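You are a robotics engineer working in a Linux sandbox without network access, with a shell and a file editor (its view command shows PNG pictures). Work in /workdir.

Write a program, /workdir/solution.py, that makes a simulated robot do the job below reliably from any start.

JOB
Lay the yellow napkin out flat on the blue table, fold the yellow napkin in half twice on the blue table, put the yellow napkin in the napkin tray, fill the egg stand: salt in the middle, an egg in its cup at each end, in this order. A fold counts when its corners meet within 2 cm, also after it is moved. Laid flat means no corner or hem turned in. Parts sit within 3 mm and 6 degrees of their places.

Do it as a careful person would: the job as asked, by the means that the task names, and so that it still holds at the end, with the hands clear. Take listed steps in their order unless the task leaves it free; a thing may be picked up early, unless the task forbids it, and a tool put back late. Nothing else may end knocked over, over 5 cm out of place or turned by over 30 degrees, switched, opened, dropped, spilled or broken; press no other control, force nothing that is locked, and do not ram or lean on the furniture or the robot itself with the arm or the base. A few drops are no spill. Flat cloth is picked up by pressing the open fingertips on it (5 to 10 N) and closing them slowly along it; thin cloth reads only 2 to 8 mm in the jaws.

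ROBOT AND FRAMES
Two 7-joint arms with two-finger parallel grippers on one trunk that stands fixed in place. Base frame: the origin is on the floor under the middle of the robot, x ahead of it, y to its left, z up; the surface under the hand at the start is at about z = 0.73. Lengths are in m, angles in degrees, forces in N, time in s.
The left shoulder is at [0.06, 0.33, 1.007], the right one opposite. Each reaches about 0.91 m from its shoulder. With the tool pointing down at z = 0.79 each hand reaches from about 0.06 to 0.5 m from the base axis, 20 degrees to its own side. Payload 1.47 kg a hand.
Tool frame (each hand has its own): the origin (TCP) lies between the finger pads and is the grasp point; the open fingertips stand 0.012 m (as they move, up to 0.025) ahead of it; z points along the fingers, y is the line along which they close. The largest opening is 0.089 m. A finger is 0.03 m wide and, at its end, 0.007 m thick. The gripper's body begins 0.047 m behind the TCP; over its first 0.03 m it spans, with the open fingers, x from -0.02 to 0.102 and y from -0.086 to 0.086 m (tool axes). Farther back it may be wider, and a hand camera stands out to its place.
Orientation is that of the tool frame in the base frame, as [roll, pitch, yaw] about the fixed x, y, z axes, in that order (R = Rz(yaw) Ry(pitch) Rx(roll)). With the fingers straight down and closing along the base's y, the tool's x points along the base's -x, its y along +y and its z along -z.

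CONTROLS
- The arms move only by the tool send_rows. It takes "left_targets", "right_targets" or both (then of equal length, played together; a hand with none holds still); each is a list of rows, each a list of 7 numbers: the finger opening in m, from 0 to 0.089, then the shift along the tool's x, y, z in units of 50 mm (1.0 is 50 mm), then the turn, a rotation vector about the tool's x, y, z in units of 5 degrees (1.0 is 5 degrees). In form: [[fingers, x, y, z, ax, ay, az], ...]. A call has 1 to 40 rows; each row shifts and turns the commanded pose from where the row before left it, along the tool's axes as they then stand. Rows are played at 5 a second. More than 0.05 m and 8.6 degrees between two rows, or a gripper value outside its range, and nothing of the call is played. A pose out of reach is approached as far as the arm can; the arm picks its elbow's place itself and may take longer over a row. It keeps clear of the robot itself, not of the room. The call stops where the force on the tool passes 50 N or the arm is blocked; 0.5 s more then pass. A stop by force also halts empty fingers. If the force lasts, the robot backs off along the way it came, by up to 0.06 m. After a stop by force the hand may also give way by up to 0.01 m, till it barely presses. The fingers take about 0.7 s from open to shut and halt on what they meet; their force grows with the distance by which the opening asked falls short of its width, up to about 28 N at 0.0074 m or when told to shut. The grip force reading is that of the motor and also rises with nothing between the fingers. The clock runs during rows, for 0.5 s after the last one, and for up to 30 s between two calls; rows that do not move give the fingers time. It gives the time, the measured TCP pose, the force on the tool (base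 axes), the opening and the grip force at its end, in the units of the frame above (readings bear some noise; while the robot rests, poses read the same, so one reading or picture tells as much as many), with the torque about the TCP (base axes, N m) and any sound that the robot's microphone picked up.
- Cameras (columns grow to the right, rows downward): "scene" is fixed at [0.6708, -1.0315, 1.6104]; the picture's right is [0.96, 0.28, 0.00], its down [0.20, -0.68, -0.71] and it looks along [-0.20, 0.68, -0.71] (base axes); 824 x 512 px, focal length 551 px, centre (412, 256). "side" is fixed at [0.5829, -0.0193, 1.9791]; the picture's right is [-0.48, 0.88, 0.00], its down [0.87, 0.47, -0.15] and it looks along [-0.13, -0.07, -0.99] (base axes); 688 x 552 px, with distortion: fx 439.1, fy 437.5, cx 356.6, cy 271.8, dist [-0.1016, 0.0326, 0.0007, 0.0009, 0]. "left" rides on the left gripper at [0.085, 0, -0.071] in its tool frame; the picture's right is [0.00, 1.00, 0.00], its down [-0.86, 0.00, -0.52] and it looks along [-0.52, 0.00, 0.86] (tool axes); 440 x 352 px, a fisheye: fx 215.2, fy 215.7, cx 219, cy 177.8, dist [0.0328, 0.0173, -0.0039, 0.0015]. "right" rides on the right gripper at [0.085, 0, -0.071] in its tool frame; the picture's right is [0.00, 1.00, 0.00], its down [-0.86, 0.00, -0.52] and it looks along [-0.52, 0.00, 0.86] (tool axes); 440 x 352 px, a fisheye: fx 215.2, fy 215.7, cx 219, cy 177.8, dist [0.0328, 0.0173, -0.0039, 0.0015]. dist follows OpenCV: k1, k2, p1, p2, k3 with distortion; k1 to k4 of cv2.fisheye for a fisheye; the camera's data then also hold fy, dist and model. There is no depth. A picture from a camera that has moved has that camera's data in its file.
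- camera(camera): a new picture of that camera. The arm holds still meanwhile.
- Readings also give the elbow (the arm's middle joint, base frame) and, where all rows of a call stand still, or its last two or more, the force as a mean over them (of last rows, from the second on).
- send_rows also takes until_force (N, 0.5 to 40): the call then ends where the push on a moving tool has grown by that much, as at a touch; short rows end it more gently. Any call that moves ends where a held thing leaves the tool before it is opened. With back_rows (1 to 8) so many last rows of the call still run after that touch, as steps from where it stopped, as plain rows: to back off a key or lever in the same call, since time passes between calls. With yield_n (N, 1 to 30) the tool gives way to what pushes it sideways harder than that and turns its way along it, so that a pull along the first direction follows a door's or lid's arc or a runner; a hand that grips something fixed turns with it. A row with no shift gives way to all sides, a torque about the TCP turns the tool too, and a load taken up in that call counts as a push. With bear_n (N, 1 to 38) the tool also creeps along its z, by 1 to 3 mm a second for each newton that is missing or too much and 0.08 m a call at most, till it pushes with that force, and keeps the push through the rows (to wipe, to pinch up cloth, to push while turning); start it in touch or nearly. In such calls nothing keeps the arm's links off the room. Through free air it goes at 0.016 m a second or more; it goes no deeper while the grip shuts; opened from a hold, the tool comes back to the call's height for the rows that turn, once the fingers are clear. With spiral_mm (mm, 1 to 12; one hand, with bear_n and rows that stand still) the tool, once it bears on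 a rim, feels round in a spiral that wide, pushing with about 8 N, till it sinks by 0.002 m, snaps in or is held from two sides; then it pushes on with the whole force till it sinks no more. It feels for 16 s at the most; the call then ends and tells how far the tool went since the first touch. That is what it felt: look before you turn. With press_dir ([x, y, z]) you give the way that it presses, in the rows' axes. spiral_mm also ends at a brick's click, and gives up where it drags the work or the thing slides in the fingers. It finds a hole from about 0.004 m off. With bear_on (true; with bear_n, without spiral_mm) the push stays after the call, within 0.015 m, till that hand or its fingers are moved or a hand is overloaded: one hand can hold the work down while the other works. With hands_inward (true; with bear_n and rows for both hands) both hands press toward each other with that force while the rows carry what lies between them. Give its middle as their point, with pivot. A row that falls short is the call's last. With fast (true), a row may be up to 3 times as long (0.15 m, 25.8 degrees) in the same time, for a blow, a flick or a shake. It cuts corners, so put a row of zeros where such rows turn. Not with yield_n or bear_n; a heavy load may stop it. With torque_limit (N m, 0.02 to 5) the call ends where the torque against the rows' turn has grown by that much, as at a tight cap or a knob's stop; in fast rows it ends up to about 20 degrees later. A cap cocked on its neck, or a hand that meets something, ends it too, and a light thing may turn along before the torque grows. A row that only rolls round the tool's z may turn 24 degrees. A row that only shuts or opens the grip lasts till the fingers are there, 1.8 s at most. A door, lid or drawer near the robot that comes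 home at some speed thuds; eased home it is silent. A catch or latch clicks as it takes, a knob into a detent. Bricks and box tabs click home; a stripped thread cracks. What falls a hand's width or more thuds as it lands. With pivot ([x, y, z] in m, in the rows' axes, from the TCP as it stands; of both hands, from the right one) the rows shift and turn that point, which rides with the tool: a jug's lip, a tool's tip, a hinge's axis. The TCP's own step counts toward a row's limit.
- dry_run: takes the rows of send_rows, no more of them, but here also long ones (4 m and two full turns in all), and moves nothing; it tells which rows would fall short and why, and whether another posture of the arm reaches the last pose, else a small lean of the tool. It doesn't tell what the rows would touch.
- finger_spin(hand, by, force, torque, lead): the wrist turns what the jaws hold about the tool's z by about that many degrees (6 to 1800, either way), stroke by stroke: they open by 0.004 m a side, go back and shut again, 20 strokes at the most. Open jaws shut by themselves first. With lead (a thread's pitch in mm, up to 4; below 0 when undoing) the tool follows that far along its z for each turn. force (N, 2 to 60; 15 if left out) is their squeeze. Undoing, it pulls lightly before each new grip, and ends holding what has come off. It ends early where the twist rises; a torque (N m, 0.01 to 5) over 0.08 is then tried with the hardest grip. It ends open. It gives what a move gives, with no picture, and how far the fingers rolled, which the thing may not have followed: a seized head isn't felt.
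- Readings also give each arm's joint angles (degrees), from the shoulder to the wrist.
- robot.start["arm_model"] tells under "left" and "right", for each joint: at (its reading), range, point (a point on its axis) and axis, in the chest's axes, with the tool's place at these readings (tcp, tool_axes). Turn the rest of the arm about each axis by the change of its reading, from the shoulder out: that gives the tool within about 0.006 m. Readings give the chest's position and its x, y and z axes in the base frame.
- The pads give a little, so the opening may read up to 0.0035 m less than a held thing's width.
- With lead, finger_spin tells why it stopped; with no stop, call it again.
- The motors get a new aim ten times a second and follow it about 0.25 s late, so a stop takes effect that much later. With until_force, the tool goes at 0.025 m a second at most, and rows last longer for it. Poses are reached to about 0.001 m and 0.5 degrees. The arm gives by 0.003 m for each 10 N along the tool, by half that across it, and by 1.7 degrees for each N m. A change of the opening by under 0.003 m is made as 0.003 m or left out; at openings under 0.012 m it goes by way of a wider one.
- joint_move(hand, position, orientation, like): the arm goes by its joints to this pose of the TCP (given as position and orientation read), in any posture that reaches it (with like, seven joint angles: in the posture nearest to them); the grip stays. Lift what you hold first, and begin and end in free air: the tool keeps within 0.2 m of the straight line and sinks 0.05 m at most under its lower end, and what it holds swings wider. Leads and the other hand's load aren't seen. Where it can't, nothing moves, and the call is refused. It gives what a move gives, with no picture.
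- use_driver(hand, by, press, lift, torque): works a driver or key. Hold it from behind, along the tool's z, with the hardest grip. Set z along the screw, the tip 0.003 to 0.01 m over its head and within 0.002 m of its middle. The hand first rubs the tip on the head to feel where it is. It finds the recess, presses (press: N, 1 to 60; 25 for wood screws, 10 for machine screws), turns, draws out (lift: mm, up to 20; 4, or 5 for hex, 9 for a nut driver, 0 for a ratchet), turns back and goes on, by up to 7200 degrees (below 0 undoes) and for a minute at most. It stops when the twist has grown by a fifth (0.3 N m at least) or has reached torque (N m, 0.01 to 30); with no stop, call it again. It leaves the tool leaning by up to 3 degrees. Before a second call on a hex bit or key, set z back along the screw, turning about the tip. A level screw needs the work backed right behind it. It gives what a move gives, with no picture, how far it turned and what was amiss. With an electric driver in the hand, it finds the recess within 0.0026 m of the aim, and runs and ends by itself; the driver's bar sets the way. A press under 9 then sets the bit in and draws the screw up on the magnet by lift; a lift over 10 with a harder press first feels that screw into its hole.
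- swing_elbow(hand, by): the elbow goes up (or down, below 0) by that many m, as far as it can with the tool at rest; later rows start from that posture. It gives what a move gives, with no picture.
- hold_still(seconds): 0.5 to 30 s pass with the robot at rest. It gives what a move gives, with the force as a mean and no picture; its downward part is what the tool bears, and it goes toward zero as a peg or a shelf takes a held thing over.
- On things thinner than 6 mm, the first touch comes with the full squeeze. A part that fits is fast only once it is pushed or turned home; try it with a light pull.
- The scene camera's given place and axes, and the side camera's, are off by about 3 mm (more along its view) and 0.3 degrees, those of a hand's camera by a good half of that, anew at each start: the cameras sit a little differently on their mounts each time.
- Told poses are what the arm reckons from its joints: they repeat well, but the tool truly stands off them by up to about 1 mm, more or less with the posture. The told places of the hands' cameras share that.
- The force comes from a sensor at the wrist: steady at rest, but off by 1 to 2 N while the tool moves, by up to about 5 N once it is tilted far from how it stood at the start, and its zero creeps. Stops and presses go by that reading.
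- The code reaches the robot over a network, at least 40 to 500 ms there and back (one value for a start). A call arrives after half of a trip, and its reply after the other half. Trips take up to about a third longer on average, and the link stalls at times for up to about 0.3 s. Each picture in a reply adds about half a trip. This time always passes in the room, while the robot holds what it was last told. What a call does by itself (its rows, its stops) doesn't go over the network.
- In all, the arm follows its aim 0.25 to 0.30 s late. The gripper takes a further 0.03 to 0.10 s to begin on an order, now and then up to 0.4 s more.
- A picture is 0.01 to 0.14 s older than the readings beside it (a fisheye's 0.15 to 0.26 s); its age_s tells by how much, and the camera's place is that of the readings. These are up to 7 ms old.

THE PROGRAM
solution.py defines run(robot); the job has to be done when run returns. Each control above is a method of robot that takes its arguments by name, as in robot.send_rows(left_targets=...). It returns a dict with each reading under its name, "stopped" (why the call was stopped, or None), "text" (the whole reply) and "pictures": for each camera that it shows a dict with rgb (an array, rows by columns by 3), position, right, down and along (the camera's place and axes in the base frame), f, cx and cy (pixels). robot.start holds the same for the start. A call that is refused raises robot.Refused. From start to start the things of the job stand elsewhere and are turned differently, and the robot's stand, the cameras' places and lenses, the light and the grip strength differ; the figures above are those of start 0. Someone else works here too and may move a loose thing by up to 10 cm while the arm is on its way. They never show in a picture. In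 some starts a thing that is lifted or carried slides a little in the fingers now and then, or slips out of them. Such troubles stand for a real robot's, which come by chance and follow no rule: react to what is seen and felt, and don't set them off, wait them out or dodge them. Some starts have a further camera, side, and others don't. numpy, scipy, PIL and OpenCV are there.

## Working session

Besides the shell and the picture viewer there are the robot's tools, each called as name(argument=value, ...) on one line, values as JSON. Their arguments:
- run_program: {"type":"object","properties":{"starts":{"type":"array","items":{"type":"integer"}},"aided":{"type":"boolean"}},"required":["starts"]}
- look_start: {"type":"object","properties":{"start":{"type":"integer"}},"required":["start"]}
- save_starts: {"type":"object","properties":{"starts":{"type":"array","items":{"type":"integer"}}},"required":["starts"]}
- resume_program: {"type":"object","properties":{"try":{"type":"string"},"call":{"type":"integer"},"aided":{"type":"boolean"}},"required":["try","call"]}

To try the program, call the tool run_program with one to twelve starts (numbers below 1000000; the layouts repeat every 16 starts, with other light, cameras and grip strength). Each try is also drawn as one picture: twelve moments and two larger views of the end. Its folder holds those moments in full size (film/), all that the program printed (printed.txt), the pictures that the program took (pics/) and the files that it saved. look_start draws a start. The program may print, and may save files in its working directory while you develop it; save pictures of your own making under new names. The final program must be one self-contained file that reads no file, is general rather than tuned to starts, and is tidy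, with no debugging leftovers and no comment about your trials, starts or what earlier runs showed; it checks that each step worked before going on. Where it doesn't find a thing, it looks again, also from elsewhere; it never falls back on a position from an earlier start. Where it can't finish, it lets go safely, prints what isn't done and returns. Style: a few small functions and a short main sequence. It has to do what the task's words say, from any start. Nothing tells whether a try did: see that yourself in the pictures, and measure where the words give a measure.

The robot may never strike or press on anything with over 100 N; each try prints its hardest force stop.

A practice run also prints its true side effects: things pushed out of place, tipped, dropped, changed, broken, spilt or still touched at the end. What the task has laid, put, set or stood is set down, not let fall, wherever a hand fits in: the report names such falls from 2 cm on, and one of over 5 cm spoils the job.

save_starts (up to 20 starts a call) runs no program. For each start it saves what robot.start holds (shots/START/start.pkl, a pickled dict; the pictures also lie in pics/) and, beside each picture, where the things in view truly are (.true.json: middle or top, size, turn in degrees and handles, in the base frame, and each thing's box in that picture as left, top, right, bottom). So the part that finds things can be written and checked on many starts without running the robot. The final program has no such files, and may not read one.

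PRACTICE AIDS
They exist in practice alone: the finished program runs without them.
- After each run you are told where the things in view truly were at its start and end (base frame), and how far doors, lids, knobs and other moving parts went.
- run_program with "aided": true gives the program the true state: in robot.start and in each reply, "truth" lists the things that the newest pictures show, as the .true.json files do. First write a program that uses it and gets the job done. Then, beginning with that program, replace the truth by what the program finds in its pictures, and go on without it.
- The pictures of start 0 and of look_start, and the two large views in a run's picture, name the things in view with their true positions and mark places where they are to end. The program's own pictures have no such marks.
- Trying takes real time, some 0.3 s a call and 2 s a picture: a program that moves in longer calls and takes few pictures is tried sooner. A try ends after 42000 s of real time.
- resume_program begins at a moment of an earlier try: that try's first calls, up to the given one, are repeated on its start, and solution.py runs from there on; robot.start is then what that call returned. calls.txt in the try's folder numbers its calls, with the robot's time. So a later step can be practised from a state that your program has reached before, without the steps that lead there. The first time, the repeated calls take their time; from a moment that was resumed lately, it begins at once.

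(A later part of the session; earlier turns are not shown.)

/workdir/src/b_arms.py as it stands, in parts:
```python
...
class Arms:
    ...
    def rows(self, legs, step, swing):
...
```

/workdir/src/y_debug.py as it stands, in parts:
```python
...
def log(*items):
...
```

run_program(starts=[0,1,2,3,4,5,6,7,8,9,10,12], aided=true)

```text
start 0: the program ran to its end; ended at 227 s after 118 calls; force stops 1, the hardest at 50 N; side effects: none; picture: runs/007_start0/film.png
truly, at the start (base frame, m): yellow napkin middle [0.49, -0.239, 0.754], its own corners [[0.557, -0.243, 0.731], [0.499, -0.328, 0.733], [0.45, -0.306, 0.731], [0.51, -0.154, 0.731]], 19% lying open; blue table top [0.551, -0.215, 0.73], turned -90.0 degrees; tray top [0.43, -0.536, 0.736], turned -84.0 degrees; egg cup middle [0.474, 0.206, 0.753], turned -118.0 degrees; boiled egg middle [0.346, 0.148, 0.762], turned -98.0 degrees; egg cup middle [0.442, -0.053, 0.753], turned 177.0 degrees; boiled egg middle [0.454, 0.088, 0.758], turned -89.0 degrees; salt shaker middle [0.361, -0.059, 0.76], turned 162.0 degrees; pulp egg holder middle [0.341, 0.111, 0.74], turned -98.0 degrees; egg stand middle [0.565, 0.12, 0.74], turned -90.0 degrees; napkin tray middle [0.43, -0.536, 0.744], turned -84.0 degrees
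truly, at the end (base frame, m): yellow napkin middle [0.476, -0.176, 0.741], its own corners [[0.307, -0.259, 0.731], [0.393, -0.1, 0.731], [0.692, -0.179, 0.751], [0.386, -0.251, 0.748]], 39% lying open; blue table top [0.551, -0.215, 0.73], turned -90.0 degrees; tray top [0.43, -0.536, 0.736], turned -84.0 degrees; egg cup middle [0.474, 0.206, 0.753], turned -118.0 degrees; boiled egg middle [0.346, 0.148, 0.762], turned -98.0 degrees; egg cup middle [0.389, 0.231, 0.753], turned 177.0 degrees; boiled egg middle [0.454, 0.088, 0.758], turned -89.0 degrees; salt shaker middle [0.362, -0.113, 0.76], turned 153.0 degrees; pulp egg holder middle [0.341, 0.111, 0.74], turned -98.0 degrees; egg stand middle [0.565, 0.12, 0.74], turned -90.0 degrees
truly, parts that move: radio tuning knob turns from 0 (shut) to 270 (open) degrees: 0 at the start, 0 to 0 on the way, 0 at the end; radio volume knob turns from 0 (shut) to 270 (open) degrees: 0 at the start, 0 to 0 on the way, 0 at the end; terrace window handle turns from 0 (shut) to 90 (open) degrees: 0 at the start, 0 to 0 on the way, 0 at the end; coaster drawer slides from 0 (shut) to 328 (open) mm: 0 at the start, 0 to 0 on the way, 0 at the end

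start 1: the program ran to its end; ended at 212 s after 133 calls; force stops 0; side effects: none; picture: runs/007_start1/film.png
truly, at the start (base frame, m): yellow napkin middle [0.66, -0.182, 0.751], its own corners [[0.703, -0.204, 0.731], [0.646, -0.265, 0.731], [0.611, -0.209, 0.768], [0.715, -0.07, 0.731]], 21% lying open; blue table top [0.651, -0.165, 0.73], turned -90.0 degrees; tray top [0.56, -0.497, 0.736], turned -75.0 degrees; egg cup middle [0.543, 0.257, 0.753], turned 40.0 degrees; boiled egg middle [0.379, 0.292, 0.75], turned -137.0 degrees; egg cup middle [0.585, 0.114, 0.753], turned -8.0 degrees; boiled egg middle [0.453, 0.145, 0.762], turned -89.0 degrees; salt shaker middle [0.634, 0.031, 0.76], turned 63.0 degrees; pulp egg holder middle [0.453, 0.182, 0.74], turned -89.0 degrees; egg stand middle [0.665, 0.17, 0.74], turned -90.0 degrees
truly, at the end (base frame, m): yellow napkin middle [0.582, -0.119, 0.743], its own corners [[0.55, -0.19, 0.731], [0.782, -0.141, 0.744], [0.538, -0.133, 0.737], [0.466, -0.105, 0.742]], 37% lying open; blue table top [0.651, -0.165, 0.73], turned -90.0 degrees; tray top [0.56, -0.497, 0.736], turned -75.0 degrees; egg cup middle [0.543, 0.257, 0.753], turned 40.0 degrees; boiled egg middle [0.379, 0.292, 0.75], turned -137.0 degrees; egg cup middle [0.585, 0.114, 0.753], turned -8.0 degrees; boiled egg middle [0.453, 0.145, 0.762], turned -89.0 degrees; salt shaker middle [0.533, 0.179, 0.76], turned 63.0 degrees; pulp egg holder middle [0.453, 0.182, 0.74], turned -89.0 degrees; egg stand middle [0.665, 0.17, 0.74], turned -90.0 degrees
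truly, parts that move: terrace window handle turns from 0 (shut) to 90 (open) degrees: 0 at the start, 0 to 0 on the way, 0 at the end; coaster drawer slides from 0 (shut) to 328 (open) mm: 0 at the start, 0 to 0 on the way, 0 at the end; radio tuning knob turns from 0 (shut) to 270 (open) degrees: 0 at the start, 0 to 0 on the way, 0 at the end

start 2: the program ran to its end; ended at 195 s after 136 calls; force stops 0; side effects: none; picture: runs/007_start2/film.png
truly, at the start (base frame, m): yellow napkin middle [0.553, -0.116, 0.75], its own corners [[0.618, -0.109, 0.731], [0.605, -0.201, 0.731], [0.535, -0.185, 0.731], [0.562, -0.022, 0.731]], 18% lying open; blue table top [0.601, -0.115, 0.73], turned -90.0 degrees; tray top [0.604, -0.388, 0.736], turned -91.0 degrees; egg cup middle [0.508, 0.334, 0.753], turned 92.0 degrees; boiled egg middle [0.319, 0.29, 0.758], turned 144.0 degrees; egg cup middle [0.511, 0.165, 0.753], turned 174.0 degrees; boiled egg middle [0.382, -0.007, 0.758], turned -58.0 degrees; salt shaker middle [0.348, 0.071, 0.76], turned -87.0 degrees; pulp egg holder middle [0.4, 0.22, 0.74], turned -90.0 degrees; egg stand middle [0.615, 0.22, 0.74], turned -90.0 degrees; napkin tray middle [0.604, -0.388, 0.744], turned -91.0 degrees; radio tuning knob middle [0.649, 0.631, 0.956], turned to 0.0 degrees (shut 0.0, open 270.0)
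truly, at the end (base frame, m): yellow napkin middle [0.536, -0.067, 0.742], its own corners [[0.473, -0.066, 0.731], [0.713, -0.076, 0.739], [0.521, -0.06, 0.731], [0.439, -0.06, 0.731]], 34% lying open; blue table top [0.601, -0.115, 0.73], turned -90.0 degrees; tray top [0.604, -0.388, 0.736], turned -91.0 degrees; egg cup middle [0.508, 0.334, 0.753], turned 92.0 degrees; boiled egg middle [0.319, 0.29, 0.758], turned 144.0 degrees; egg cup middle [0.511, 0.165, 0.753], turned 174.0 degrees; boiled egg middle [0.4, 0.181, 0.762], turned -61.0 degrees; salt shaker middle [0.494, 0.249, 0.76], turned -87.0 degrees; pulp egg holder middle [0.4, 0.219, 0.74], turned -90.0 degrees; egg stand middle [0.615, 0.22, 0.74], turned -90.0 degrees
truly, parts that move: radio tuning knob turns from 0 (shut) to 270 (open) degrees: 0 at the start, 0 to 0 on the way, 0 at the end; terrace window handle turns from 0 (shut) to 90 (open) degrees: 0 at the start, 0 to 0 on the way, 0 at the end; coaster drawer slides from 0 (shut) to 328 (open) mm: 0 at the start, 0 to 0 on the way, 0 at the end

start 3: the program ran to its end; ended at 211 s after 140 calls; force stops 1, the hardest at 50 N; side effects: none; picture: runs/007_start3/film.png
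truly, at the start (base frame, m): yellow napkin middle [0.527, -0.235, 0.749], its own corners [[0.6, -0.24, 0.731], [0.586, -0.324, 0.734], [0.511, -0.295, 0.731], [0.529, -0.136, 0.731]], 23% lying open; blue table top [0.601, -0.215, 0.73], turned -90.0 degrees; tray top [0.605, -0.518, 0.736], turned -95.0 degrees; egg cup middle [0.522, 0.104, 0.753], turned -3.0 degrees; boiled egg middle [0.345, 0.152, 0.758], turned 54.0 degrees; egg cup middle [0.594, -0.033, 0.753], turned 9.0 degrees; boiled egg middle [0.422, -0.063, 0.758], turned -116.0 degrees; salt shaker middle [0.435, 0.258, 0.76], turned 151.0 degrees; pulp egg holder middle [0.4, 0.12, 0.74], turned -90.0 degrees; egg stand middle [0.615, 0.12, 0.74], turned -90.0 degrees
truly, at the end (base frame, m): yellow napkin middle [0.544, -0.206, 0.733], its own corners [[0.646, -0.045, 0.751], [0.673, -0.347, 0.741], [0.393, -0.371, 0.732], [0.382, -0.044, 0.731]], 84% lying open; blue table top [0.601, -0.215, 0.73], turned -90.0 degrees; tray top [0.605, -0.518, 0.736], turned -95.0 degrees; egg cup middle [0.522, 0.104, 0.753], turned -3.0 degrees; boiled egg middle [0.345, 0.152, 0.758], turned 54.0 degrees; egg cup middle [0.574, -0.029, 0.752], turned 54.0 degrees; boiled egg middle [0.403, 0.081, 0.762], turned -116.0 degrees; salt shaker middle [0.435, 0.258, 0.76], turned 151.0 degrees; pulp egg holder middle [0.401, 0.118, 0.74], turned -89.0 degrees; egg stand middle [0.615, 0.12, 0.74], turned -90.0 degrees
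truly, parts that move: radio tuning knob turns from 0 (shut) to 270 (open) degrees: 0 at the start, 0 to 0 on the way, 0 at the end; terrace window handle turns from 0 (shut) to 90 (open) degrees: 0 at the start, 0 to 0 on the way, 0 at the end; coaster drawer slides from 0 (shut) to 328 (open) mm: 0 at the start, 0 to 0 on the way, 0 at the end; radio volume knob turns from 0 (shut) to 270 (open) degrees: 0 at the start, 0 to 0 on the way, 0 at the end

start 4: the program ran to its end; ended at 224 s after 128 calls; force stops 0; side effects: none; picture: runs/007_start4/film.png
truly, at the start (base frame, m): yellow napkin middle [0.632, -0.195, 0.751], its own corners [[0.671, -0.238, 0.731], [0.616, -0.306, 0.732], [0.579, -0.185, 0.731], [0.68, -0.11, 0.731]], 18% lying open; blue table top [0.701, -0.165, 0.73], turned -90.0 degrees; tray top [0.714, -0.423, 0.736], turned -76.0 degrees; egg cup middle [0.56, 0.301, 0.753], turned -84.0 degrees; boiled egg middle [0.482, 0.296, 0.758], turned -25.0 degrees; egg cup middle [0.555, 0.047, 0.753], turned -51.0 degrees; boiled egg middle [0.476, -0.036, 0.758], turned 89.0 degrees; salt shaker middle [0.631, 0.272, 0.76], turned -178.0 degrees; pulp egg holder middle [0.5, 0.17, 0.74], turned -90.0 degrees
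truly, at the end (base frame, m): yellow napkin middle [0.626, -0.148, 0.739], its own corners [[0.795, -0.116, 0.759], [0.565, -0.131, 0.737], [0.444, -0.165, 0.731], [0.623, -0.068, 0.756]], 38% lying open; blue table top [0.701, -0.165, 0.73], turned -90.0 degrees; tray top [0.714, -0.423, 0.736], turned -76.0 degrees; egg cup middle [0.56, 0.301, 0.753], turned -84.0 degrees; boiled egg middle [0.482, 0.296, 0.758], turned -25.0 degrees; egg cup middle [0.481, 0.069, 0.752], turned -92.0 degrees; boiled egg middle [0.5, 0.137, 0.762], turned 85.0 degrees; salt shaker middle [0.631, 0.272, 0.76], turned -178.0 degrees; pulp egg holder middle [0.501, 0.173, 0.74], turned -90.0 degrees
truly, parts that move: terrace window handle turns from 0 (shut) to 90 (open) degrees: 0 at the start, 0 to 0 on the way, 0 at the end

start 5: the program ran to its end; ended at 241 s after 139 calls; force stops 0; side effects: none; picture: runs/007_start5/film.png
truly, at the start (base frame, m): yellow napkin middle [0.441, -0.096, 0.751], its own corners [[0.516, -0.093, 0.731], [0.486, -0.186, 0.731], [0.426, -0.164, 0.731], [0.433, 0.031, 0.731]], 21% lying open; blue table top [0.551, -0.115, 0.73], turned -90.0 degrees; tray top [0.452, -0.367, 0.736], turned -117.0 degrees; egg cup middle [0.428, 0.334, 0.753], turned -98.0 degrees; boiled egg middle [0.327, 0.326, 0.758], turned 25.0 degrees; egg cup middle [0.352, 0.102, 0.753], turned 173.0 degrees; boiled egg middle [0.328, 0.242, 0.75], turned -71.0 degrees; salt shaker middle [0.49, 0.053, 0.76], turned 147.0 degrees; pulp egg holder middle [0.419, 0.221, 0.74], turned -97.0 degrees; egg stand middle [0.565, 0.22, 0.74], turned -90.0 degrees; napkin tray middle [0.452, -0.367, 0.744], turned -117.0 degrees
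truly, at the end (base frame, m): yellow napkin middle [0.486, -0.053, 0.733], its own corners [[0.347, -0.189, 0.731], [0.595, -0.215, 0.731], [0.664, 0.07, 0.748], [0.379, 0.099, 0.742]], 88% lying open; blue table top [0.551, -0.115, 0.73], turned -90.0 degrees; tray top [0.452, -0.367, 0.736], turned -117.0 degrees; egg cup middle [0.428, 0.334, 0.753], turned -98.0 degrees; boiled egg middle [0.327, 0.326, 0.758], turned 25.0 degrees; egg cup middle [0.668, 0.187, 0.753], turned 173.0 degrees; boiled egg middle [0.328, 0.242, 0.75], turned -71.0 degrees; salt shaker middle [0.667, 0.276, 0.76], turned 147.0 degrees; pulp egg holder middle [0.419, 0.221, 0.74], turned -97.0 degrees; egg stand middle [0.565, 0.22, 0.74], turned -90.0 degrees; radio tuning knob middle [0.599, 0.631, 0.956], turned to 0.0 degrees (shut 0.0, open 270.0)
truly, parts that move: terrace window handle turns from 0 (shut) to 90 (open) degrees: 0 at the start, 0 to 0 on the way, 0 at the end; radio tuning knob turns from 0 (shut) to 270 (open) degrees: 0 at the start, 0 to 0 on the way, 0 at the end; radio volume knob turns from 0 (shut) to 270 (open) degrees: 0 at the start, 0 to 0 on the way, 0 at the end; coaster drawer slides from 0 (shut) to 328 (open) mm: 0 at the start, 0 to 0 on the way, 0 at the end

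start 6: the program ran to its end; ended at 244 s after 147 calls; force stops 0; side effects: none; picture: runs/007_start6/film.png
truly, at the start (base frame, m): yellow napkin middle [0.556, -0.181, 0.75], its own corners [[0.624, -0.173, 0.731], [0.601, -0.263, 0.732], [0.532, -0.254, 0.731], [0.546, -0.066, 0.731]], 20% lying open; blue table top [0.651, -0.165, 0.73], turned -90.0 degrees; tray top [0.561, -0.405, 0.736], turned -103.0 degrees; egg cup middle [0.574, 0.233, 0.753], turned 139.0 degrees; boiled egg middle [0.41, 0.282, 0.758], turned 96.0 degrees; egg cup middle [0.478, -0.049, 0.753], turned -149.0 degrees; boiled egg middle [0.414, 0.047, 0.758], turned 69.0 degrees; salt shaker middle [0.477, 0.06, 0.76], turned 47.0 degrees; pulp egg holder middle [0.45, 0.17, 0.74], turned -90.0 degrees; egg stand middle [0.665, 0.17, 0.74], turned -90.0 degrees; napkin tray middle [0.561, -0.405, 0.744], turned -103.0 degrees
truly, at the end (base frame, m): yellow napkin middle [0.573, -0.085, 0.741], its own corners [[0.479, -0.012, 0.731], [0.563, -0.031, 0.731], [0.776, -0.122, 0.747], [0.509, -0.077, 0.743]], 28% lying open; blue table top [0.651, -0.165, 0.73], turned -90.0 degrees; tray top [0.561, -0.405, 0.736], turned -103.0 degrees; egg cup middle [0.574, 0.233, 0.753], turned 139.0 degrees; boiled egg middle [0.41, 0.282, 0.758], turned 96.0 degrees; egg cup middle [0.507, 0.276, 0.753], turned -129.0 degrees; boiled egg middle [0.409, -0.049, 0.75], turned -36.0 degrees; salt shaker middle [0.558, 0.154, 0.76], turned 48.0 degrees; pulp egg holder middle [0.45, 0.17, 0.74], turned -90.0 degrees; egg stand middle [0.665, 0.17, 0.74], turned -90.0 degrees; napkin tray middle [0.561, -0.405, 0.744], turned -103.0 degrees
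truly, parts that move: terrace window handle turns from 0 (shut) to 90 (open) degrees: 0 at the start, 0 to 0 on the way, 0 at the end; coaster drawer slides from 0 (shut) to 328 (open) mm: 0 at the start, 0 to 0 on the way, 0 at the end; radio tuning knob turns from 0 (shut) to 270 (open) degrees: 0 at the start, 0 to 0 on the way, 0 at the end; radio volume knob turns from 0 (shut) to 270 (open) degrees: 0 at the start, 0 to 0 on the way, 0 at the end

start 7: the program ran to its end; ended at 203 s after 125 calls; force stops 0; side effects: none; picture: runs/007_start7/film.png
truly, at the start (base frame, m): yellow napkin middle [0.61, -0.187, 0.752], its own corners [[0.663, -0.22, 0.731], [0.599, -0.284, 0.731], [0.578, -0.206, 0.731], [0.649, -0.074, 0.731]], 19% lying open; blue table top [0.651, -0.165, 0.73], turned -90.0 degrees; tray top [0.677, -0.481, 0.736], turned -117.0 degrees; egg cup middle [0.484, 0.292, 0.753], turned 33.0 degrees; boiled egg middle [0.376, 0.256, 0.758], turned -129.0 degrees; egg cup middle [0.562, 0.012, 0.753], turned -1.0 degrees; boiled egg middle [0.43, 0.025, 0.758], turned 55.0 degrees; salt shaker middle [0.579, 0.206, 0.76], turned 4.0 degrees; pulp egg holder middle [0.45, 0.17, 0.74], turned -90.0 degrees; egg stand middle [0.665, 0.17, 0.74], turned -90.0 degrees; napkin tray middle [0.677, -0.481, 0.744], turned -117.0 degrees; radio tuning knob middle [0.699, 0.581, 0.956], turned to 0.0 degrees (shut 0.0, open 270.0)
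truly, at the end (base frame, m): yellow napkin middle [0.533, -0.152, 0.738], its own corners [[0.759, -0.116, 0.743], [0.456, -0.094, 0.749], [0.41, -0.096, 0.731], [0.443, -0.12, 0.759]], 28% lying open; blue table top [0.651, -0.165, 0.73], turned -90.0 degrees; tray top [0.677, -0.481, 0.736], turned -117.0 degrees; egg cup middle [0.484, 0.292, 0.753], turned 33.0 degrees; boiled egg middle [0.376, 0.256, 0.758], turned -129.0 degrees; egg cup middle [0.541, 0.14, 0.753], turned 0.0 degrees; boiled egg middle [0.449, 0.134, 0.762], turned 52.0 degrees; salt shaker middle [0.579, 0.206, 0.76], turned 4.0 degrees; pulp egg holder middle [0.45, 0.17, 0.74], turned -90.0 degrees; egg stand middle [0.665, 0.17, 0.74], turned -90.0 degrees
truly, parts that move: radio tuning knob turns from 0 (shut) to 270 (open) degrees: 0 at the start, 0 to 0 on the way, 0 at the end

start 8: the program ran to its end; ended at 172 s after 118 calls; force stops 0; side effects: none; picture: runs/007_start8/film.png
truly, at the start (base frame, m): yellow napkin middle [0.485, -0.098, 0.751], its own corners [[0.549, -0.125, 0.731], [0.49, -0.2, 0.731], [0.411, -0.128, 0.733], [0.476, 0.02, 0.731]], 19% lying open; blue table top [0.551, -0.065, 0.73], turned -90.0 degrees; tray top [0.56, -0.363, 0.736], turned -90.0 degrees; egg cup middle [0.475, 0.34, 0.753], turned 97.0 degrees; boiled egg middle [0.402, 0.391, 0.758], turned -10.0 degrees; egg cup middle [0.381, 0.051, 0.753], turned 180.0 degrees; boiled egg middle [0.289, 0.247, 0.758], turned -165.0 degrees; salt shaker middle [0.434, 0.254, 0.76], turned -173.0 degrees; pulp egg holder middle [0.35, 0.27, 0.74], turned -90.0 degrees; egg stand middle [0.565, 0.27, 0.74], turned -90.0 degrees; napkin tray middle [0.56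, -0.363, 0.744], turned -90.0 degrees; radio tuning knob middle [0.599, 0.681, 0.956], turned to 0.0 degrees (shut 0.0, open 270.0)
truly, at the end (base frame, m): yellow napkin middle [0.469, -0.029, 0.742], its own corners [[0.41, -0.122, 0.731], [0.318, 0.008, 0.731], [0.474, -0.05, 0.731], [0.678, -0.059, 0.754]], 44% lying open; blue table top [0.551, -0.065, 0.73], turned -90.0 degrees; tray top [0.56, -0.363, 0.736], turned -90.0 degrees; egg cup middle [0.475, 0.34, 0.753], turned 97.0 degrees; boiled egg middle [0.402, 0.391, 0.758], turned -10.0 degrees; egg cup middle [0.666, 0.207, 0.753], turned 180.0 degrees; boiled egg middle [0.289, 0.247, 0.758], turned -165.0 degrees; salt shaker middle [0.434, 0.254, 0.76], turned -173.0 degrees; pulp egg holder middle [0.35, 0.27, 0.74], turned -90.0 degrees; egg stand middle [0.565, 0.27, 0.74], turned -90.0 degrees
truly, parts that move: radio tuning knob turns from 0 (shut) to 270 (open) degrees: 0 at the start, 0 to 0 on the way, 0 at the end; terrace window handle turns from 0 (shut) to 90 (open) degrees: 0 at the start, 0 to 0 on the way, 0 at the end

start 9: the program ran to its end; ended at 193 s after 128 calls; force stops 0; side effects: none; picture: runs/007_start9/film.png
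truly, at the start (base frame, m): yellow napkin middle [0.486, -0.138, 0.75], its own corners [[0.554, -0.137, 0.731], [0.532, -0.216, 0.733], [0.44, -0.202, 0.731], [0.505, -0.026, 0.731]], 22% lying open; blue table top [0.601, -0.115, 0.73], turned -90.0 degrees; tray top [0.574, -0.366, 0.736], turned -89.0 degrees; egg cup middle [0.488, 0.297, 0.753], turned 72.0 degrees; boiled egg middle [0.393, 0.354, 0.758], turned -148.0 degrees; egg cup middle [0.494, 0.21, 0.753], turned -99.0 degrees; boiled egg middle [0.383, 0.188, 0.762], turned -90.0 degrees; salt shaker middle [0.476, 0.026, 0.76], turned 126.0 degrees; pulp egg holder middle [0.383, 0.225, 0.74], turned -90.0 degrees; egg stand middle [0.615, 0.22, 0.74], turned -90.0 degrees; napkin tray middle [0.574, -0.366, 0.744], turned -89.0 degrees; radio tuning knob middle [0.649, 0.631, 0.956], turned to 0.0 degrees (shut 0.0, open 270.0)
truly, at the end (base frame, m): yellow napkin middle [0.519, -0.065, 0.736], its own corners [[0.42, -0.081, 0.738], [0.407, -0.068, 0.731], [0.46, -0.039, 0.732], [0.695, -0.061, 0.736]], 44% lying open; blue table top [0.601, -0.115, 0.73], turned -90.0 degrees; tray top [0.574, -0.366, 0.736], turned -89.0 degrees; egg cup middle [0.488, 0.297, 0.753], turned 72.0 degrees; boiled egg middle [0.393, 0.354, 0.758], turned -148.0 degrees; egg cup middle [0.494, 0.21, 0.753], turned -99.0 degrees; boiled egg middle [0.383, 0.188, 0.762], turned -90.0 degrees; salt shaker middle [0.716, 0.182, 0.76], turned 125.0 degrees; pulp egg holder middle [0.383, 0.225, 0.74], turned -90.0 degrees; egg stand middle [0.615, 0.22, 0.74], turned -90.0 degrees; napkin tray middle [0.574, -0.366, 0.744], turned -89.0 degrees
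truly, parts that move: radio tuning knob turns from 0 (shut) to 270 (open) degrees: 0 at the start, 0 to 0 on the way, 0 at the end

start 10: the program ran to its end; ended at 203 s after 109 calls; force stops 0; side effects: none; picture: runs/007_start10/film.png
truly, at the start (base frame, m): yellow napkin middle [0.613, -0.121, 0.754], its own corners [[0.644, -0.15, 0.731], [0.582, -0.214, 0.731], [0.576, -0.161, 0.757], [0.643, 0.006, 0.732]], 17% lying open; blue table top [0.651, -0.165, 0.73], turned -90.0 degrees; tray top [0.63, -0.507, 0.736], turned -95.0 degrees; egg cup middle [0.584, 0.235, 0.753], turned -3.0 degrees; boiled egg middle [0.5, 0.274, 0.758], turned -174.0 degrees; egg cup middle [0.589, 0.133, 0.753], turned 89.0 degrees; boiled egg middle [0.442, 0.044, 0.762], turned -106.0 degrees; salt shaker middle [0.464, 0.184, 0.76], turned -172.0 degrees; pulp egg holder middle [0.453, 0.08, 0.74], turned -106.0 degrees; egg stand middle [0.665, 0.17, 0.74], turned -90.0 degrees; napkin tray middle [0.63, -0.507, 0.744], turned -95.0 degrees; radio tuning knob middle [0.699, 0.581, 0.956], turned to 0.0 degrees (shut 0.0, open 270.0)
truly, at the end (base frame, m): yellow napkin middle [0.561, -0.187, 0.743], its own corners [[0.408, -0.183, 0.731], [0.5, -0.145, 0.732], [0.758, -0.171, 0.748], [0.573, -0.133, 0.731]], 28% lying open; blue table top [0.651, -0.165, 0.73], turned -90.0 degrees; tray top [0.63, -0.507, 0.736], turned -95.0 degrees; egg cup middle [0.584, 0.235, 0.753], turned -3.0 degrees; boiled egg middle [0.5, 0.274, 0.758], turned -174.0 degrees; egg cup middle [0.589, 0.133, 0.753], turned 89.0 degrees; boiled egg middle [0.442, 0.044, 0.762], turned -106.0 degrees; salt shaker middle [0.464, 0.184, 0.76], turned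 -172.0 degrees; pulp egg holder middle [0.453, 0.08, 0.74], turned -106.0 degrees; egg stand middle [0.665, 0.17, 0.74], turned -90.0 degrees
truly, parts that move: radio tuning knob turns from 0 (shut) to 270 (open) degrees: 0 at the start, 0 to 0 on the way, 0 at the end; terrace window handle turns from 0 (shut) to 90 (open) degrees: 0 at the start, 0 to 0 on the way, 0 at the end

start 12: the program ran to its end; ended at 183 s after 115 calls; force stops 0; side effects: none; picture: runs/007_start12/film.png
truly, at the start (base frame, m): yellow napkin middle [0.696, -0.058, 0.748], its own corners [[0.765, -0.05, 0.731], [0.751, -0.138, 0.738], [0.677, -0.128, 0.738], [0.694, 0.047, 0.731]], 20% lying open; blue table top [0.701, -0.065, 0.73], turned -90.0 degrees; tray top [0.678, -0.331, 0.736], turned -109.0 degrees; egg cup middle [0.597, 0.397, 0.753], turned 177.0 degrees; boiled egg middle [0.516, 0.381, 0.758], turned -133.0 degrees; egg cup middle [0.755, 0.12, 0.753], turned 128.0 degrees; boiled egg middle [0.442, 0.225, 0.758], turned -25.0 degrees; salt shaker middle [0.603, 0.241, 0.76], turned 26.0 degrees; pulp egg holder middle [0.5, 0.27, 0.74], turned -90.0 degrees; napkin tray middle [0.678, -0.331, 0.744], turned -109.0 degrees
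truly, at the end (base frame, m): yellow napkin middle [0.661, -0.018, 0.742], its own corners [[0.519, 0.025, 0.731], [0.6, -0.054, 0.737], [0.782, -0.085, 0.735], [0.697, -0.06, 0.731]], 34% lying open; blue table top [0.701, -0.065, 0.73], turned -90.0 degrees; tray top [0.678, -0.331, 0.736], turned -109.0 degrees; egg cup middle [0.597, 0.397, 0.753], turned 177.0 degrees; boiled egg middle [0.516, 0.381, 0.758], turned -133.0 degrees; egg cup middle [0.611, 0.322, 0.753], turned 129.0 degrees; boiled egg middle [0.442, 0.225, 0.758], turned -25.0 degrees; salt shaker middle [0.603, 0.241, 0.76], turned 26.0 degrees; pulp egg holder middle [0.5, 0.27, 0.74], turned -90.0 degrees
truly, parts that move: terrace window handle turns from 0 (shut) to 90 (open) degrees: 0 at the start, 0 to 0 on the way, 0 at the end; coaster drawer slides from 0 (shut) to 328 (open) mm: 0 at the start, 0 to 0 on the way, 0 at the end; radio tuning knob turns from 0 (shut) to 270 (open) degrees: 0 at the start, 0 to 0 on the way, 0 at the end; radio volume knob turns from 0 (shut) to 270 (open) degrees: 0 at the start, 0 to 0 on the way, 0 at the end
```

```bash
cd /workdir
mkdir -p bak && cp -r src bak/007 && cat > dev/naps.py <<'E'
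"""one row of napkin views per run folder, labelled with the action that followed"""
import sys,glob,cv2,numpy as np,re
size=int(sys.argv[1]); rows=[]
for d in sys.argv[2:]:
    lines=open(d+'/log.txt').read().split('\n'); ims=[]
    for k,l in enumerate(lines):
        m=re.search(r' view (\d+)',l)
        if not m: continue
        nxt=[]
        for x in lines[k+1:]:
            if ' view ' in x: break
            w=x.split()
            if len(w)>1 and w[1].isupper(): nxt.append(w[1][:5]+(w[2] if w[1]=='HEM' else ''))
        im=cv2.resize(cv2.imread(f'{d}/nap_{int(m[1]):02d}.png'),(size,size),interpolation=cv2.INTER_AREA)
        cv2.putText(im,d.split('start')[1]+' '+' '.join(nxt[:3]),(2,14),0,.48,(0,0,160),1,cv2.LINE_AA); ims.append(im)
    rows.append(ims)
n=min(max(map(len,rows)),1980//size)
out=[]
for r in rows:
    for j in range(0,len(r),n):
        part=r[j:j+n]; out.append(np.hstack(part+[np.zeros((size,size,3),np.uint8)]*(n-len(part))))
cv2.imwrite('/workdir/v/m.jpg',np.vstack(out))
E
python3 dev/naps.py 218 runs/007_start{0,1,2,3,4,5}; cp v/m.jpg v/m1.jpg;  python3 dev/naps.py 218 runs/007_start{6,7,8,9,10,12}
```

```text
(no output)
```

View /workdir/v/m1.jpg

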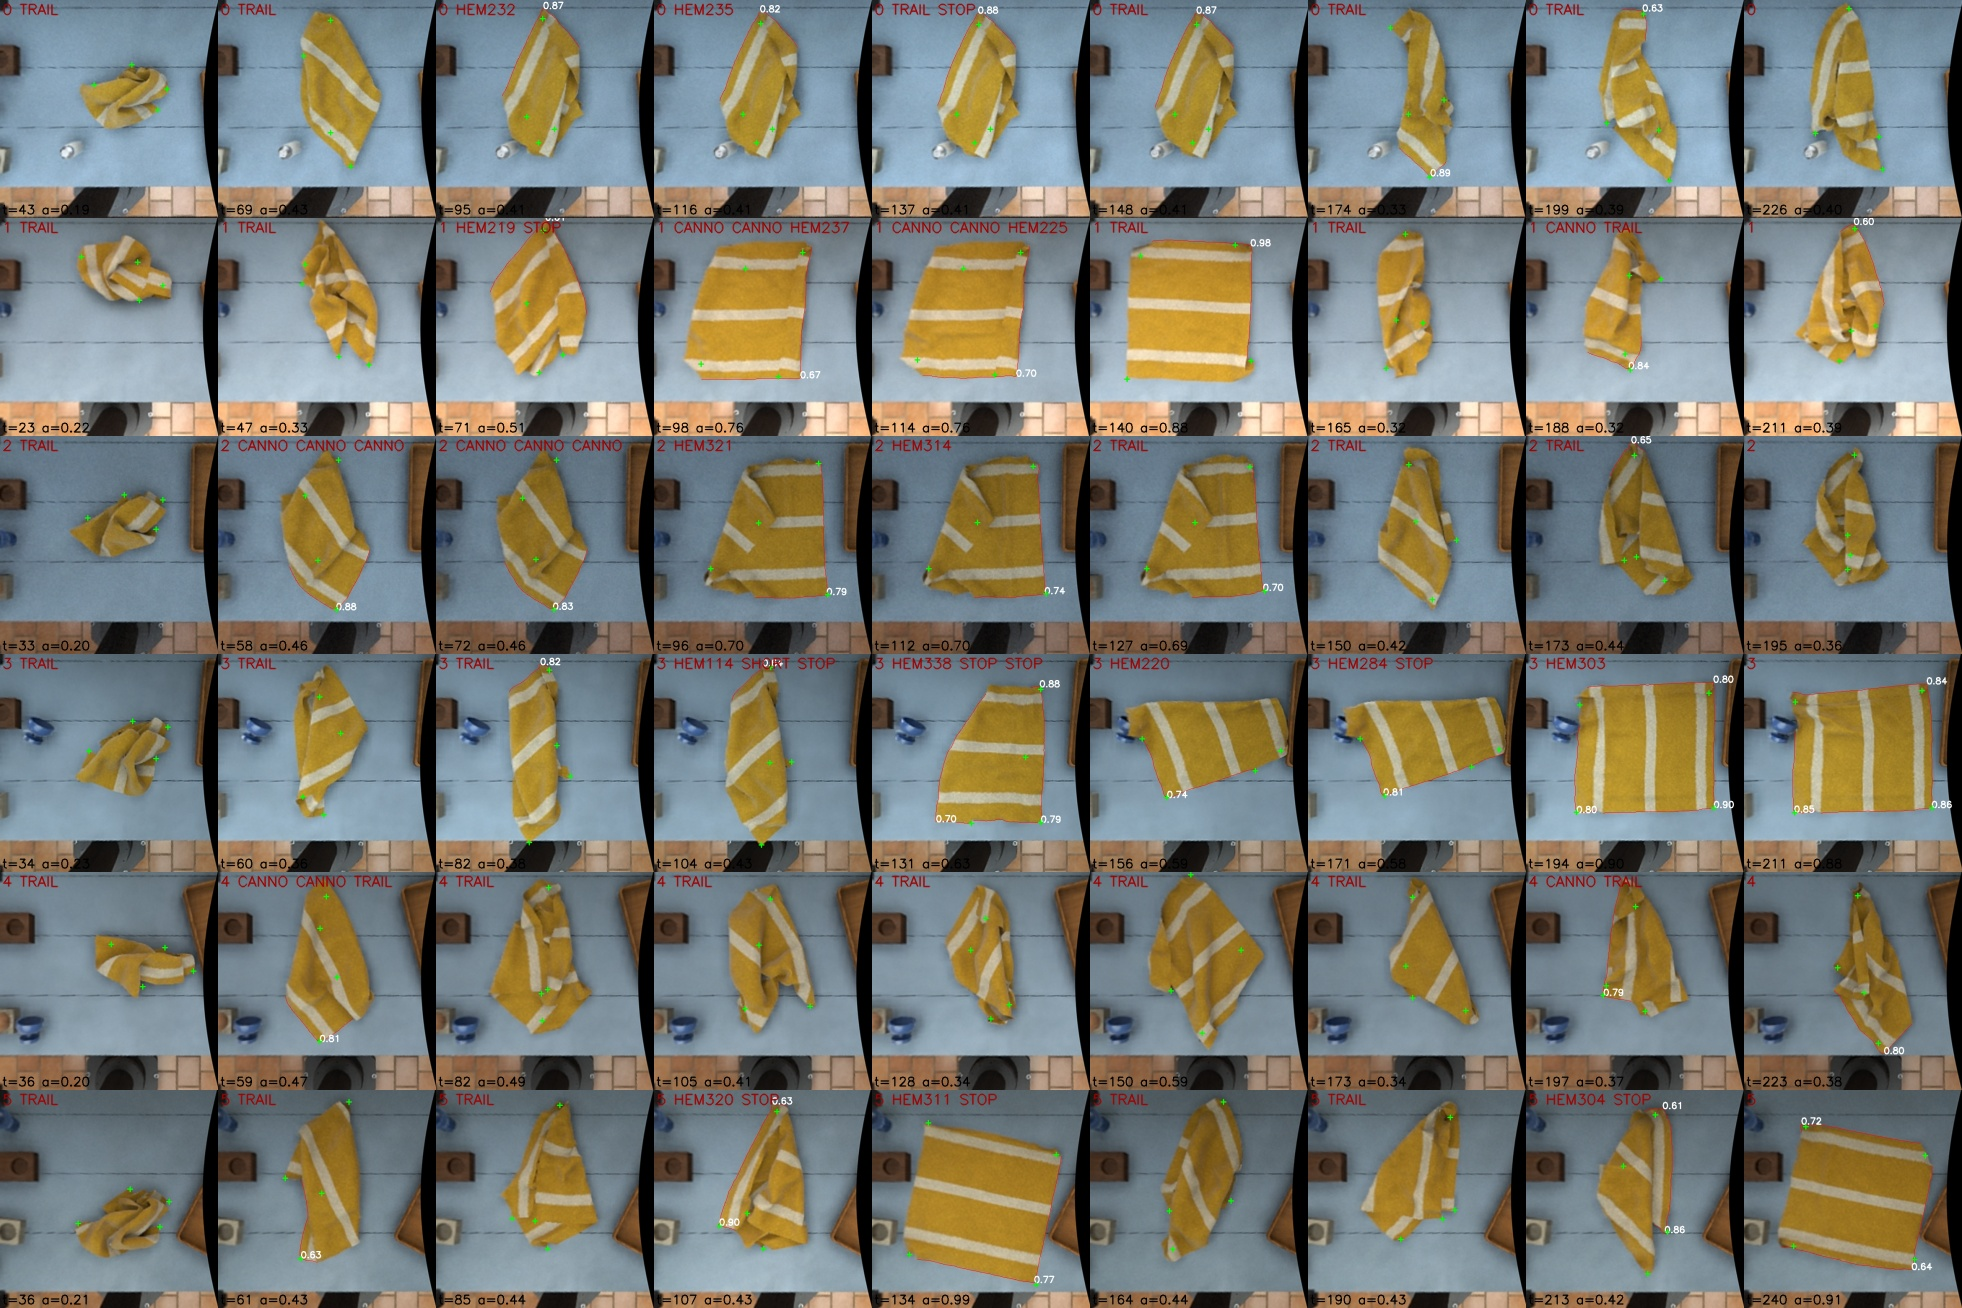

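View /workdir/v/m.jpg

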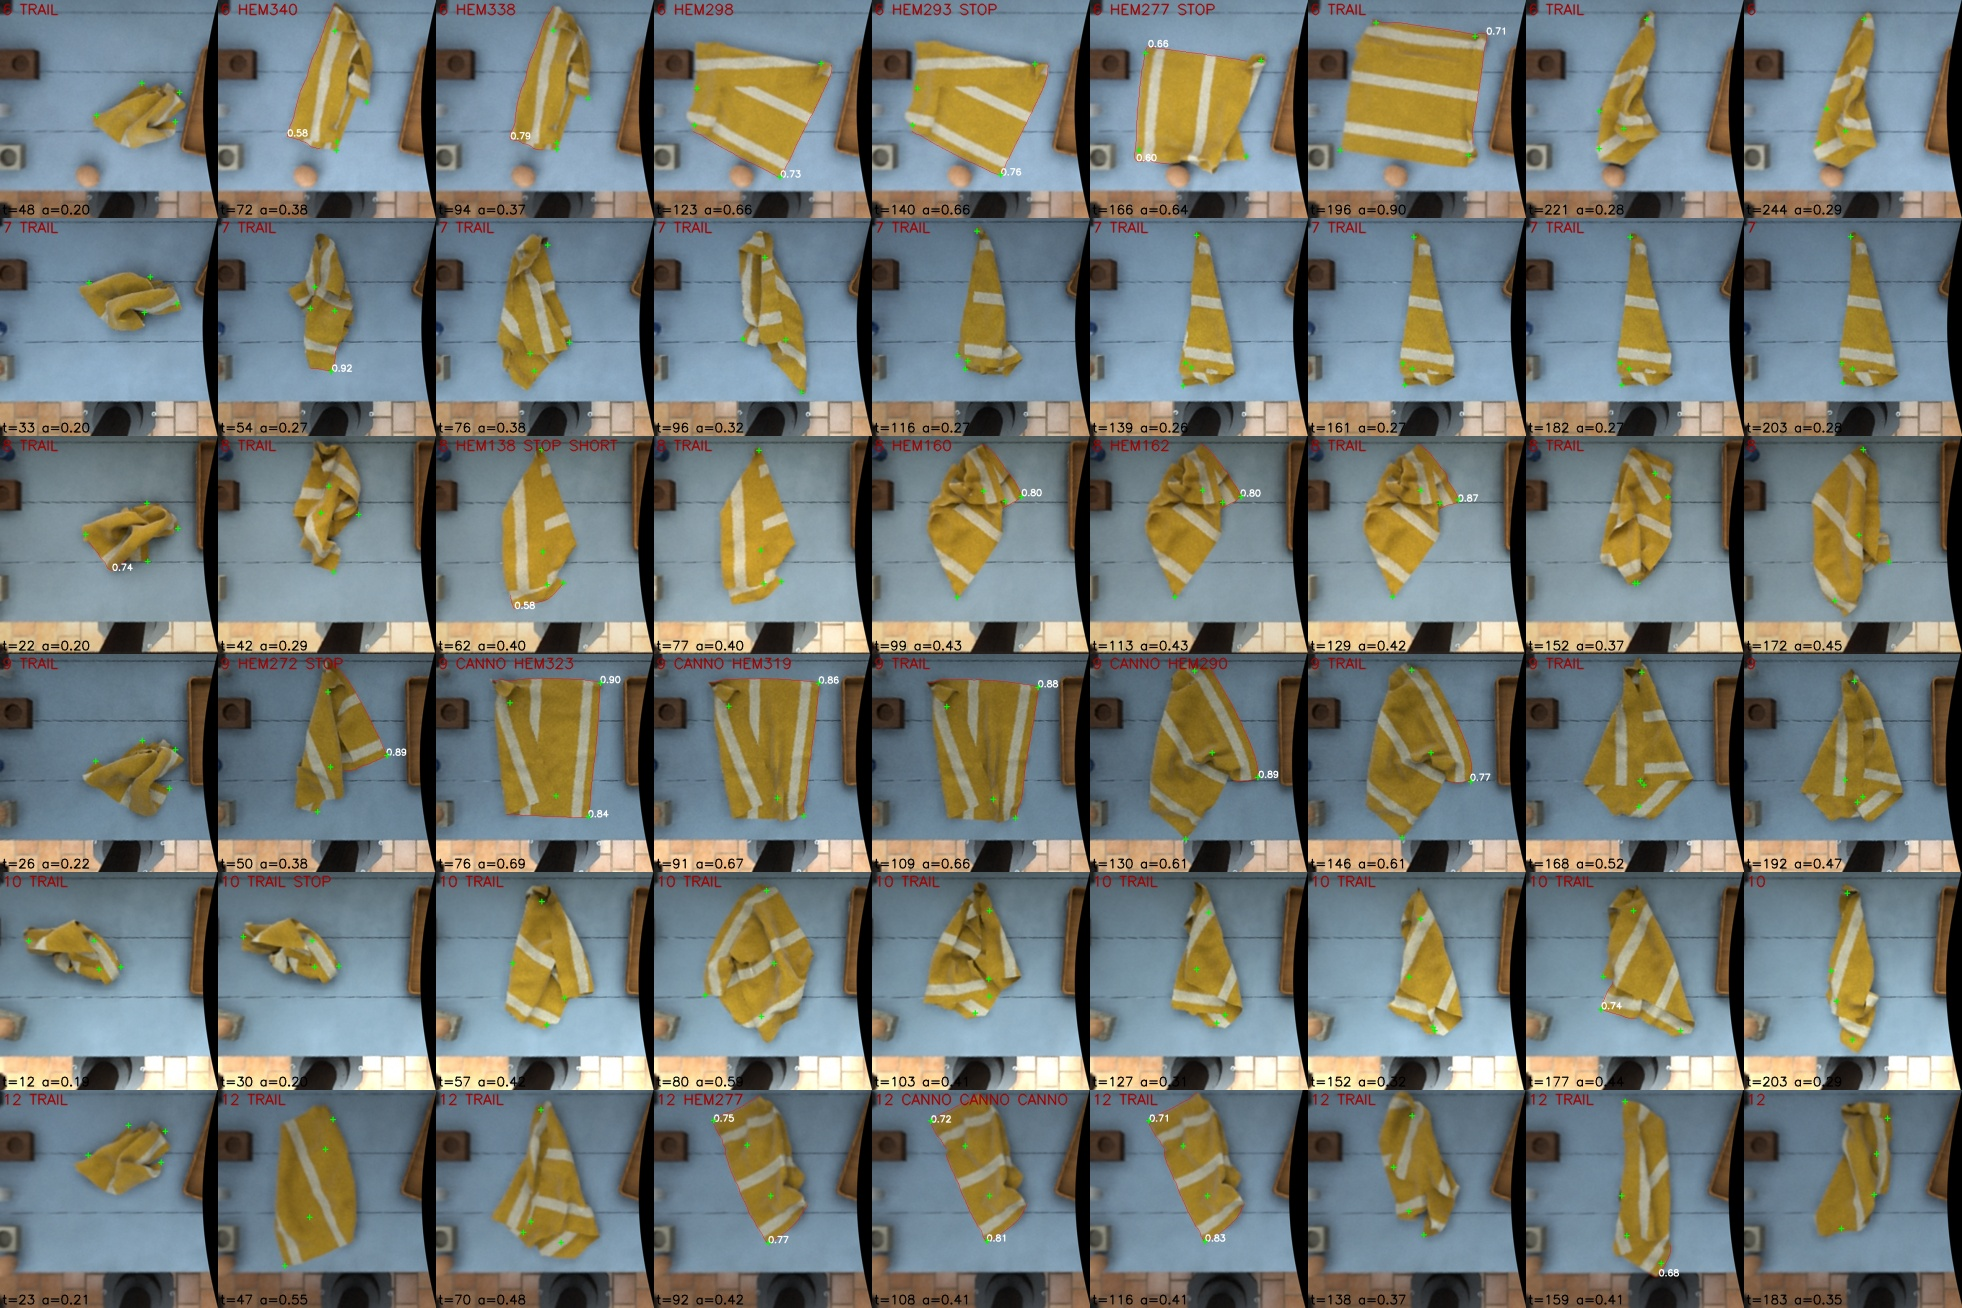

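```bash
cd /workdir
python3 - <<'E'
import glob,re,ast,collections
d=collections.defaultdict(list)
for f in sorted(glob.glob('runs/007_*/log.txt')):
    L=open(f).read().split('\n')
    for l in L:
        m=re.search(r"pinch (\{.*?\}) (\[\(.*\)\]) (\[.*?\]) (\[.*?\])",l)
        if not m: continue
        t,g,w0,w1=map(ast.literal_eval,m.groups())
        for gi,a,b in zip(g,w0,w1):
            d[(t['bite'],t['margin']) if len(g)==2 else 'single'].append(f"{a*1000:.1f}>{b*1000:.1f}"+(f"s{gi[3]*100:.0f}" if gi[3]>.03 else ''))
for k,v in d.items(): print(k,len(v),' '.join(v),'\n')
E
grep -h -e STOP -e SHORT runs/007_*/log.txt | grep -v 'changed by as much' | cut -c1-260; grep -h CANNOT runs/007_*/log.txt | sed 's/.*CANNOT //; s/row [0-9, ]*//g; s/short by.*//' | sort | uniq -c;  for s in 0 3 4 6; do grep -e seen -e picked -e ' set ' runs/007_start$s/log.txt | sed 's/stopped in.*asked/TOUCH/' | cut -c1-110; done
```

```text
single 64 3.6>2.4 2.8>2.8 2.4>2.4 1.5>1.5 2.4>1.5 4.0>2.9 3.6>2.0 7.2>2.3 2.0>2.0 2.0>2.0 0.0>0.0 2.8>2.1 2.1>2.1 2.4>2.4 3.2>2.1 3.8>1.8s7 3.8>2.1 2.4>2.1 2.1>2.1 2.1>2.1 3.6>2.3 3.6>2.7 1.7>1.7 3.2>2.7 3.7>2.8 3.9>3.2 2.3>2.3 2.3>2.3 2.9>2.5 3.2>2.9 8.7>8.4 2.4>2.4 1.9>1.9 2.9>2.4 2.9>1.9 1.9>1.9 2.9>1.6 2.9>2.9 1.9>1.9 2.9>2.3 2.3>2.3 2.0>2.0 2.9>2.3 2.9>2.3 2.8>2.8 2.4>2.4 2.4>2.8s14 2.7>2.3 1.6>1.6 2.7>2.0 7.0>7.0 3.5>1.6s10 3.1>2.0s7 2.0>2.0 2.0>2.0s7 5.9>2.8 1.9>1.9 3.7>1.9 2.8>2.5 1.9>1.9 3.0>2.2 1.9>1.9 2.2>2.2 3.0>2.2s6 

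(0.016, 0.005) 14 0.0>0.0 0.0>0.0 0.0>0.0 0.0>0.0 1.6>1.6 1.6>1.6 0.0>0.0 0.0>0.0 0.0>0.0 0.7>0.5 1.2>1.2 7.2>1.6 0.0>0.0s7 0.0>0.0 

(0.026, -0.006) 14 7.6>2.0 2.0>2.0s14 1.3>0.7 0.0>0.0 1.7>1.7s6 0.8>0.4 0.0>0.0 0.0>0.0 1.5>1.5s11 0.0>0.0 0.0>0.0 2.8>1.5 4.3>0.0 0.0>0.0 

(0.03, 0.005) 8 2.3>2.3 2.1>2.1 2.9>2.1 2.9>2.9 2.3>2.3 2.3>2.9 10.4>10.4 0.0>0.0s17 

(0.022, 0.005) 6 0.0>0.0 6.0>2.1 1.5>1.5 1.5>1.5 0.0>0.0s7 0.9>0.9 

(0.034, -0.006) 18 1.5>1.5 2.1>2.1 2.0>1.6 2.0>2.0 1.5>1.5 1.3>1.3s14 2.0>2.0 2.8>2.0 2.0>2.0 3.2>1.5s4 3.7>1.9s23 1.5>1.5 0.0>0.0s23 1.5>1.5 0.0>0.0s22 1.9>1.9 0.0>0.0s21 1.5>1.5 

 143.3 STOP stopped in row 4 (right hand): the force on the tool passed its limit at 50 N (the readings are from after the stop)
  51.8 STOP stopped in row 20 (left hand): the arm was blocked
 112.6 SHORT {'left': [-0.005, 0.004, 0.029], 'right': [0.007, -0.005, 0.03]} ['left hand out of reach, approached as far as the arm can: row 3 (row 3: the arm would meet the other arm; short by 0.014 m and 0.0 degrees)', 'right hand out of reach, approached a
 113.9 SHORT {'left': [0.0, -0.0, -0.087], 'right': [0.0, -0.0, -0.086]} ['left hand out of reach, approached as far as the arm can: row 3 (row 3: the arm would meet the other arm; short by 0.007 m and 0.0 degrees)', 'right hand out of reach, approached as far
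 115.9 SHORT {'left': [0.012, -0.011, 0.016], 'right': [-0.022, 0.019, -0.001]} []
 113.1 SHORT {'left': [0.006, 0.006, -0.021], 'right': [0.006, 0.003, -0.023]} ['left hand out of reach, approached as far as the arm can: row 1 (row 1: the arm would meet the other arm; short by 0.005 m and 0.0 degrees)']
 114.3 STOP stopped in row 1 (left hand): the arm was blocked (hand on the other arm)
 150.6 STOP stopped in row 15 (left hand): the force on the tool passed its limit at 50 N (the readings are from after the stop)
 147.1 STOP stopped in row 17 (left hand): the held thing left the tool
  70.3 STOP stopped in row 3 (left hand): the held thing left the tool
  75.2 SHORT {'left': [0.001, -0.002, -0.07], 'right': [0.001, 0.001, -0.063]} ['left hand out of reach, approached as far as the arm can: row 6 (row 6: the arm would meet the other arm; short by 0.031 m and 0.0 degrees)', 'right hand out of reach, approached 
  77.0 SHORT {'left': [0.008, -0.021, 0.01], 'right': [-0.009, 0.018, 0.008]} []
     17 left hand would fall short: (: the arm would meet the other arm; 
      4 right hand would fall short: (: joint 1, 7 at its end (1 is at the shoulder); 
  10.8 seen 1 cup [0.4408, -0.0519]  2 0.808 err [-1.2, 1.1]
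  15.6 picked cup 0.052 16.100 [0.5, 0.3, 0.3]
  21.3 set TOUCH [0.0001, -0.0001, 0.0002] [-0.2, 0.2, 0.3]
  25.3 seen 2 salt [0.3589, -0.0582]  -2 0.777 err [-2.1, 0.8]
  29.6 picked salt 0.026 0.100 [0.0, 0.1, -0.1]
  35.2 set None [0.0, -0.0006, -0.0051] [-0.2, -0.2, 0.0]
   9.2 seen 1 egg [0.4231, -0.0629]  2 0.990 err [1.1, 0.1]
  13.4 picked egg 0.042 8.100 [-0.3, 0.2, 2.6]
  17.8 set TOUCH [0.0002, -0.0004, 0.0007] [0.1, -0.2, -0.7]
  21.2 seen 2 cup [0.5956, -0.032]  6 0.792 err [1.6, 1.0]
  24.3 picked cup 0.046 0.000 [0.2, -0.2, 0.4]
  29.1 set None [0.0003, -0.0005, -0.0046] [-0.1, 0.0, 0.2]
   9.8 seen 1 egg [0.4748, -0.037]  2 0.986 err [-1.2, -1.0]
  14.0 picked egg 0.041 6.600 [-0.4, 0.1, 0.4]
  18.7 set TOUCH [0.0002, 0.0003, 0.0005] [-0.4, 0.0, 0.3]
  22.2 seen 2 cup [0.5542, 0.047]  3 0.825 err [-0.8, 0.0]
  25.8 picked cup 0.046 0.000 [-0.2, 0.1, -0.4]
  30.3 set None [-0.0012, -0.0015, -0.0045] [-0.1, 0.3, 0.3]
   9.1 seen 1 egg [0.4144, 0.0458]  3 0.978 err [0.4, -1.2]
  13.3 picked egg 0.038 0.000 [0.1, 0.1, 0.0]
  18.3 set TOUCH [0.0002, 0.0003, 0.0003] [0.0, 0.1, 0.1]
  21.8 seen 2 cup [0.479, -0.0493]  3 0.771 err [1.0, -0.3]
  25.6 picked cup 0.052 19.400 [-0.2, -0.1, 0.1]
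  30.8 set TOUCH [-0.0003, 0.0001, 0.0006] [0.0, 0.2, -0.1]
  34.1 seen 3 salt [0.4785, 0.0616]  -3 0.785 err [1.5, 1.6]
  37.6 picked salt 0.031 18.700 [-0.1, -0.1, 0.0]
  42.2 set TOUCH [0.0002, 0.0001, -0.0004] [-0.1, 0.3, -0.1]
```

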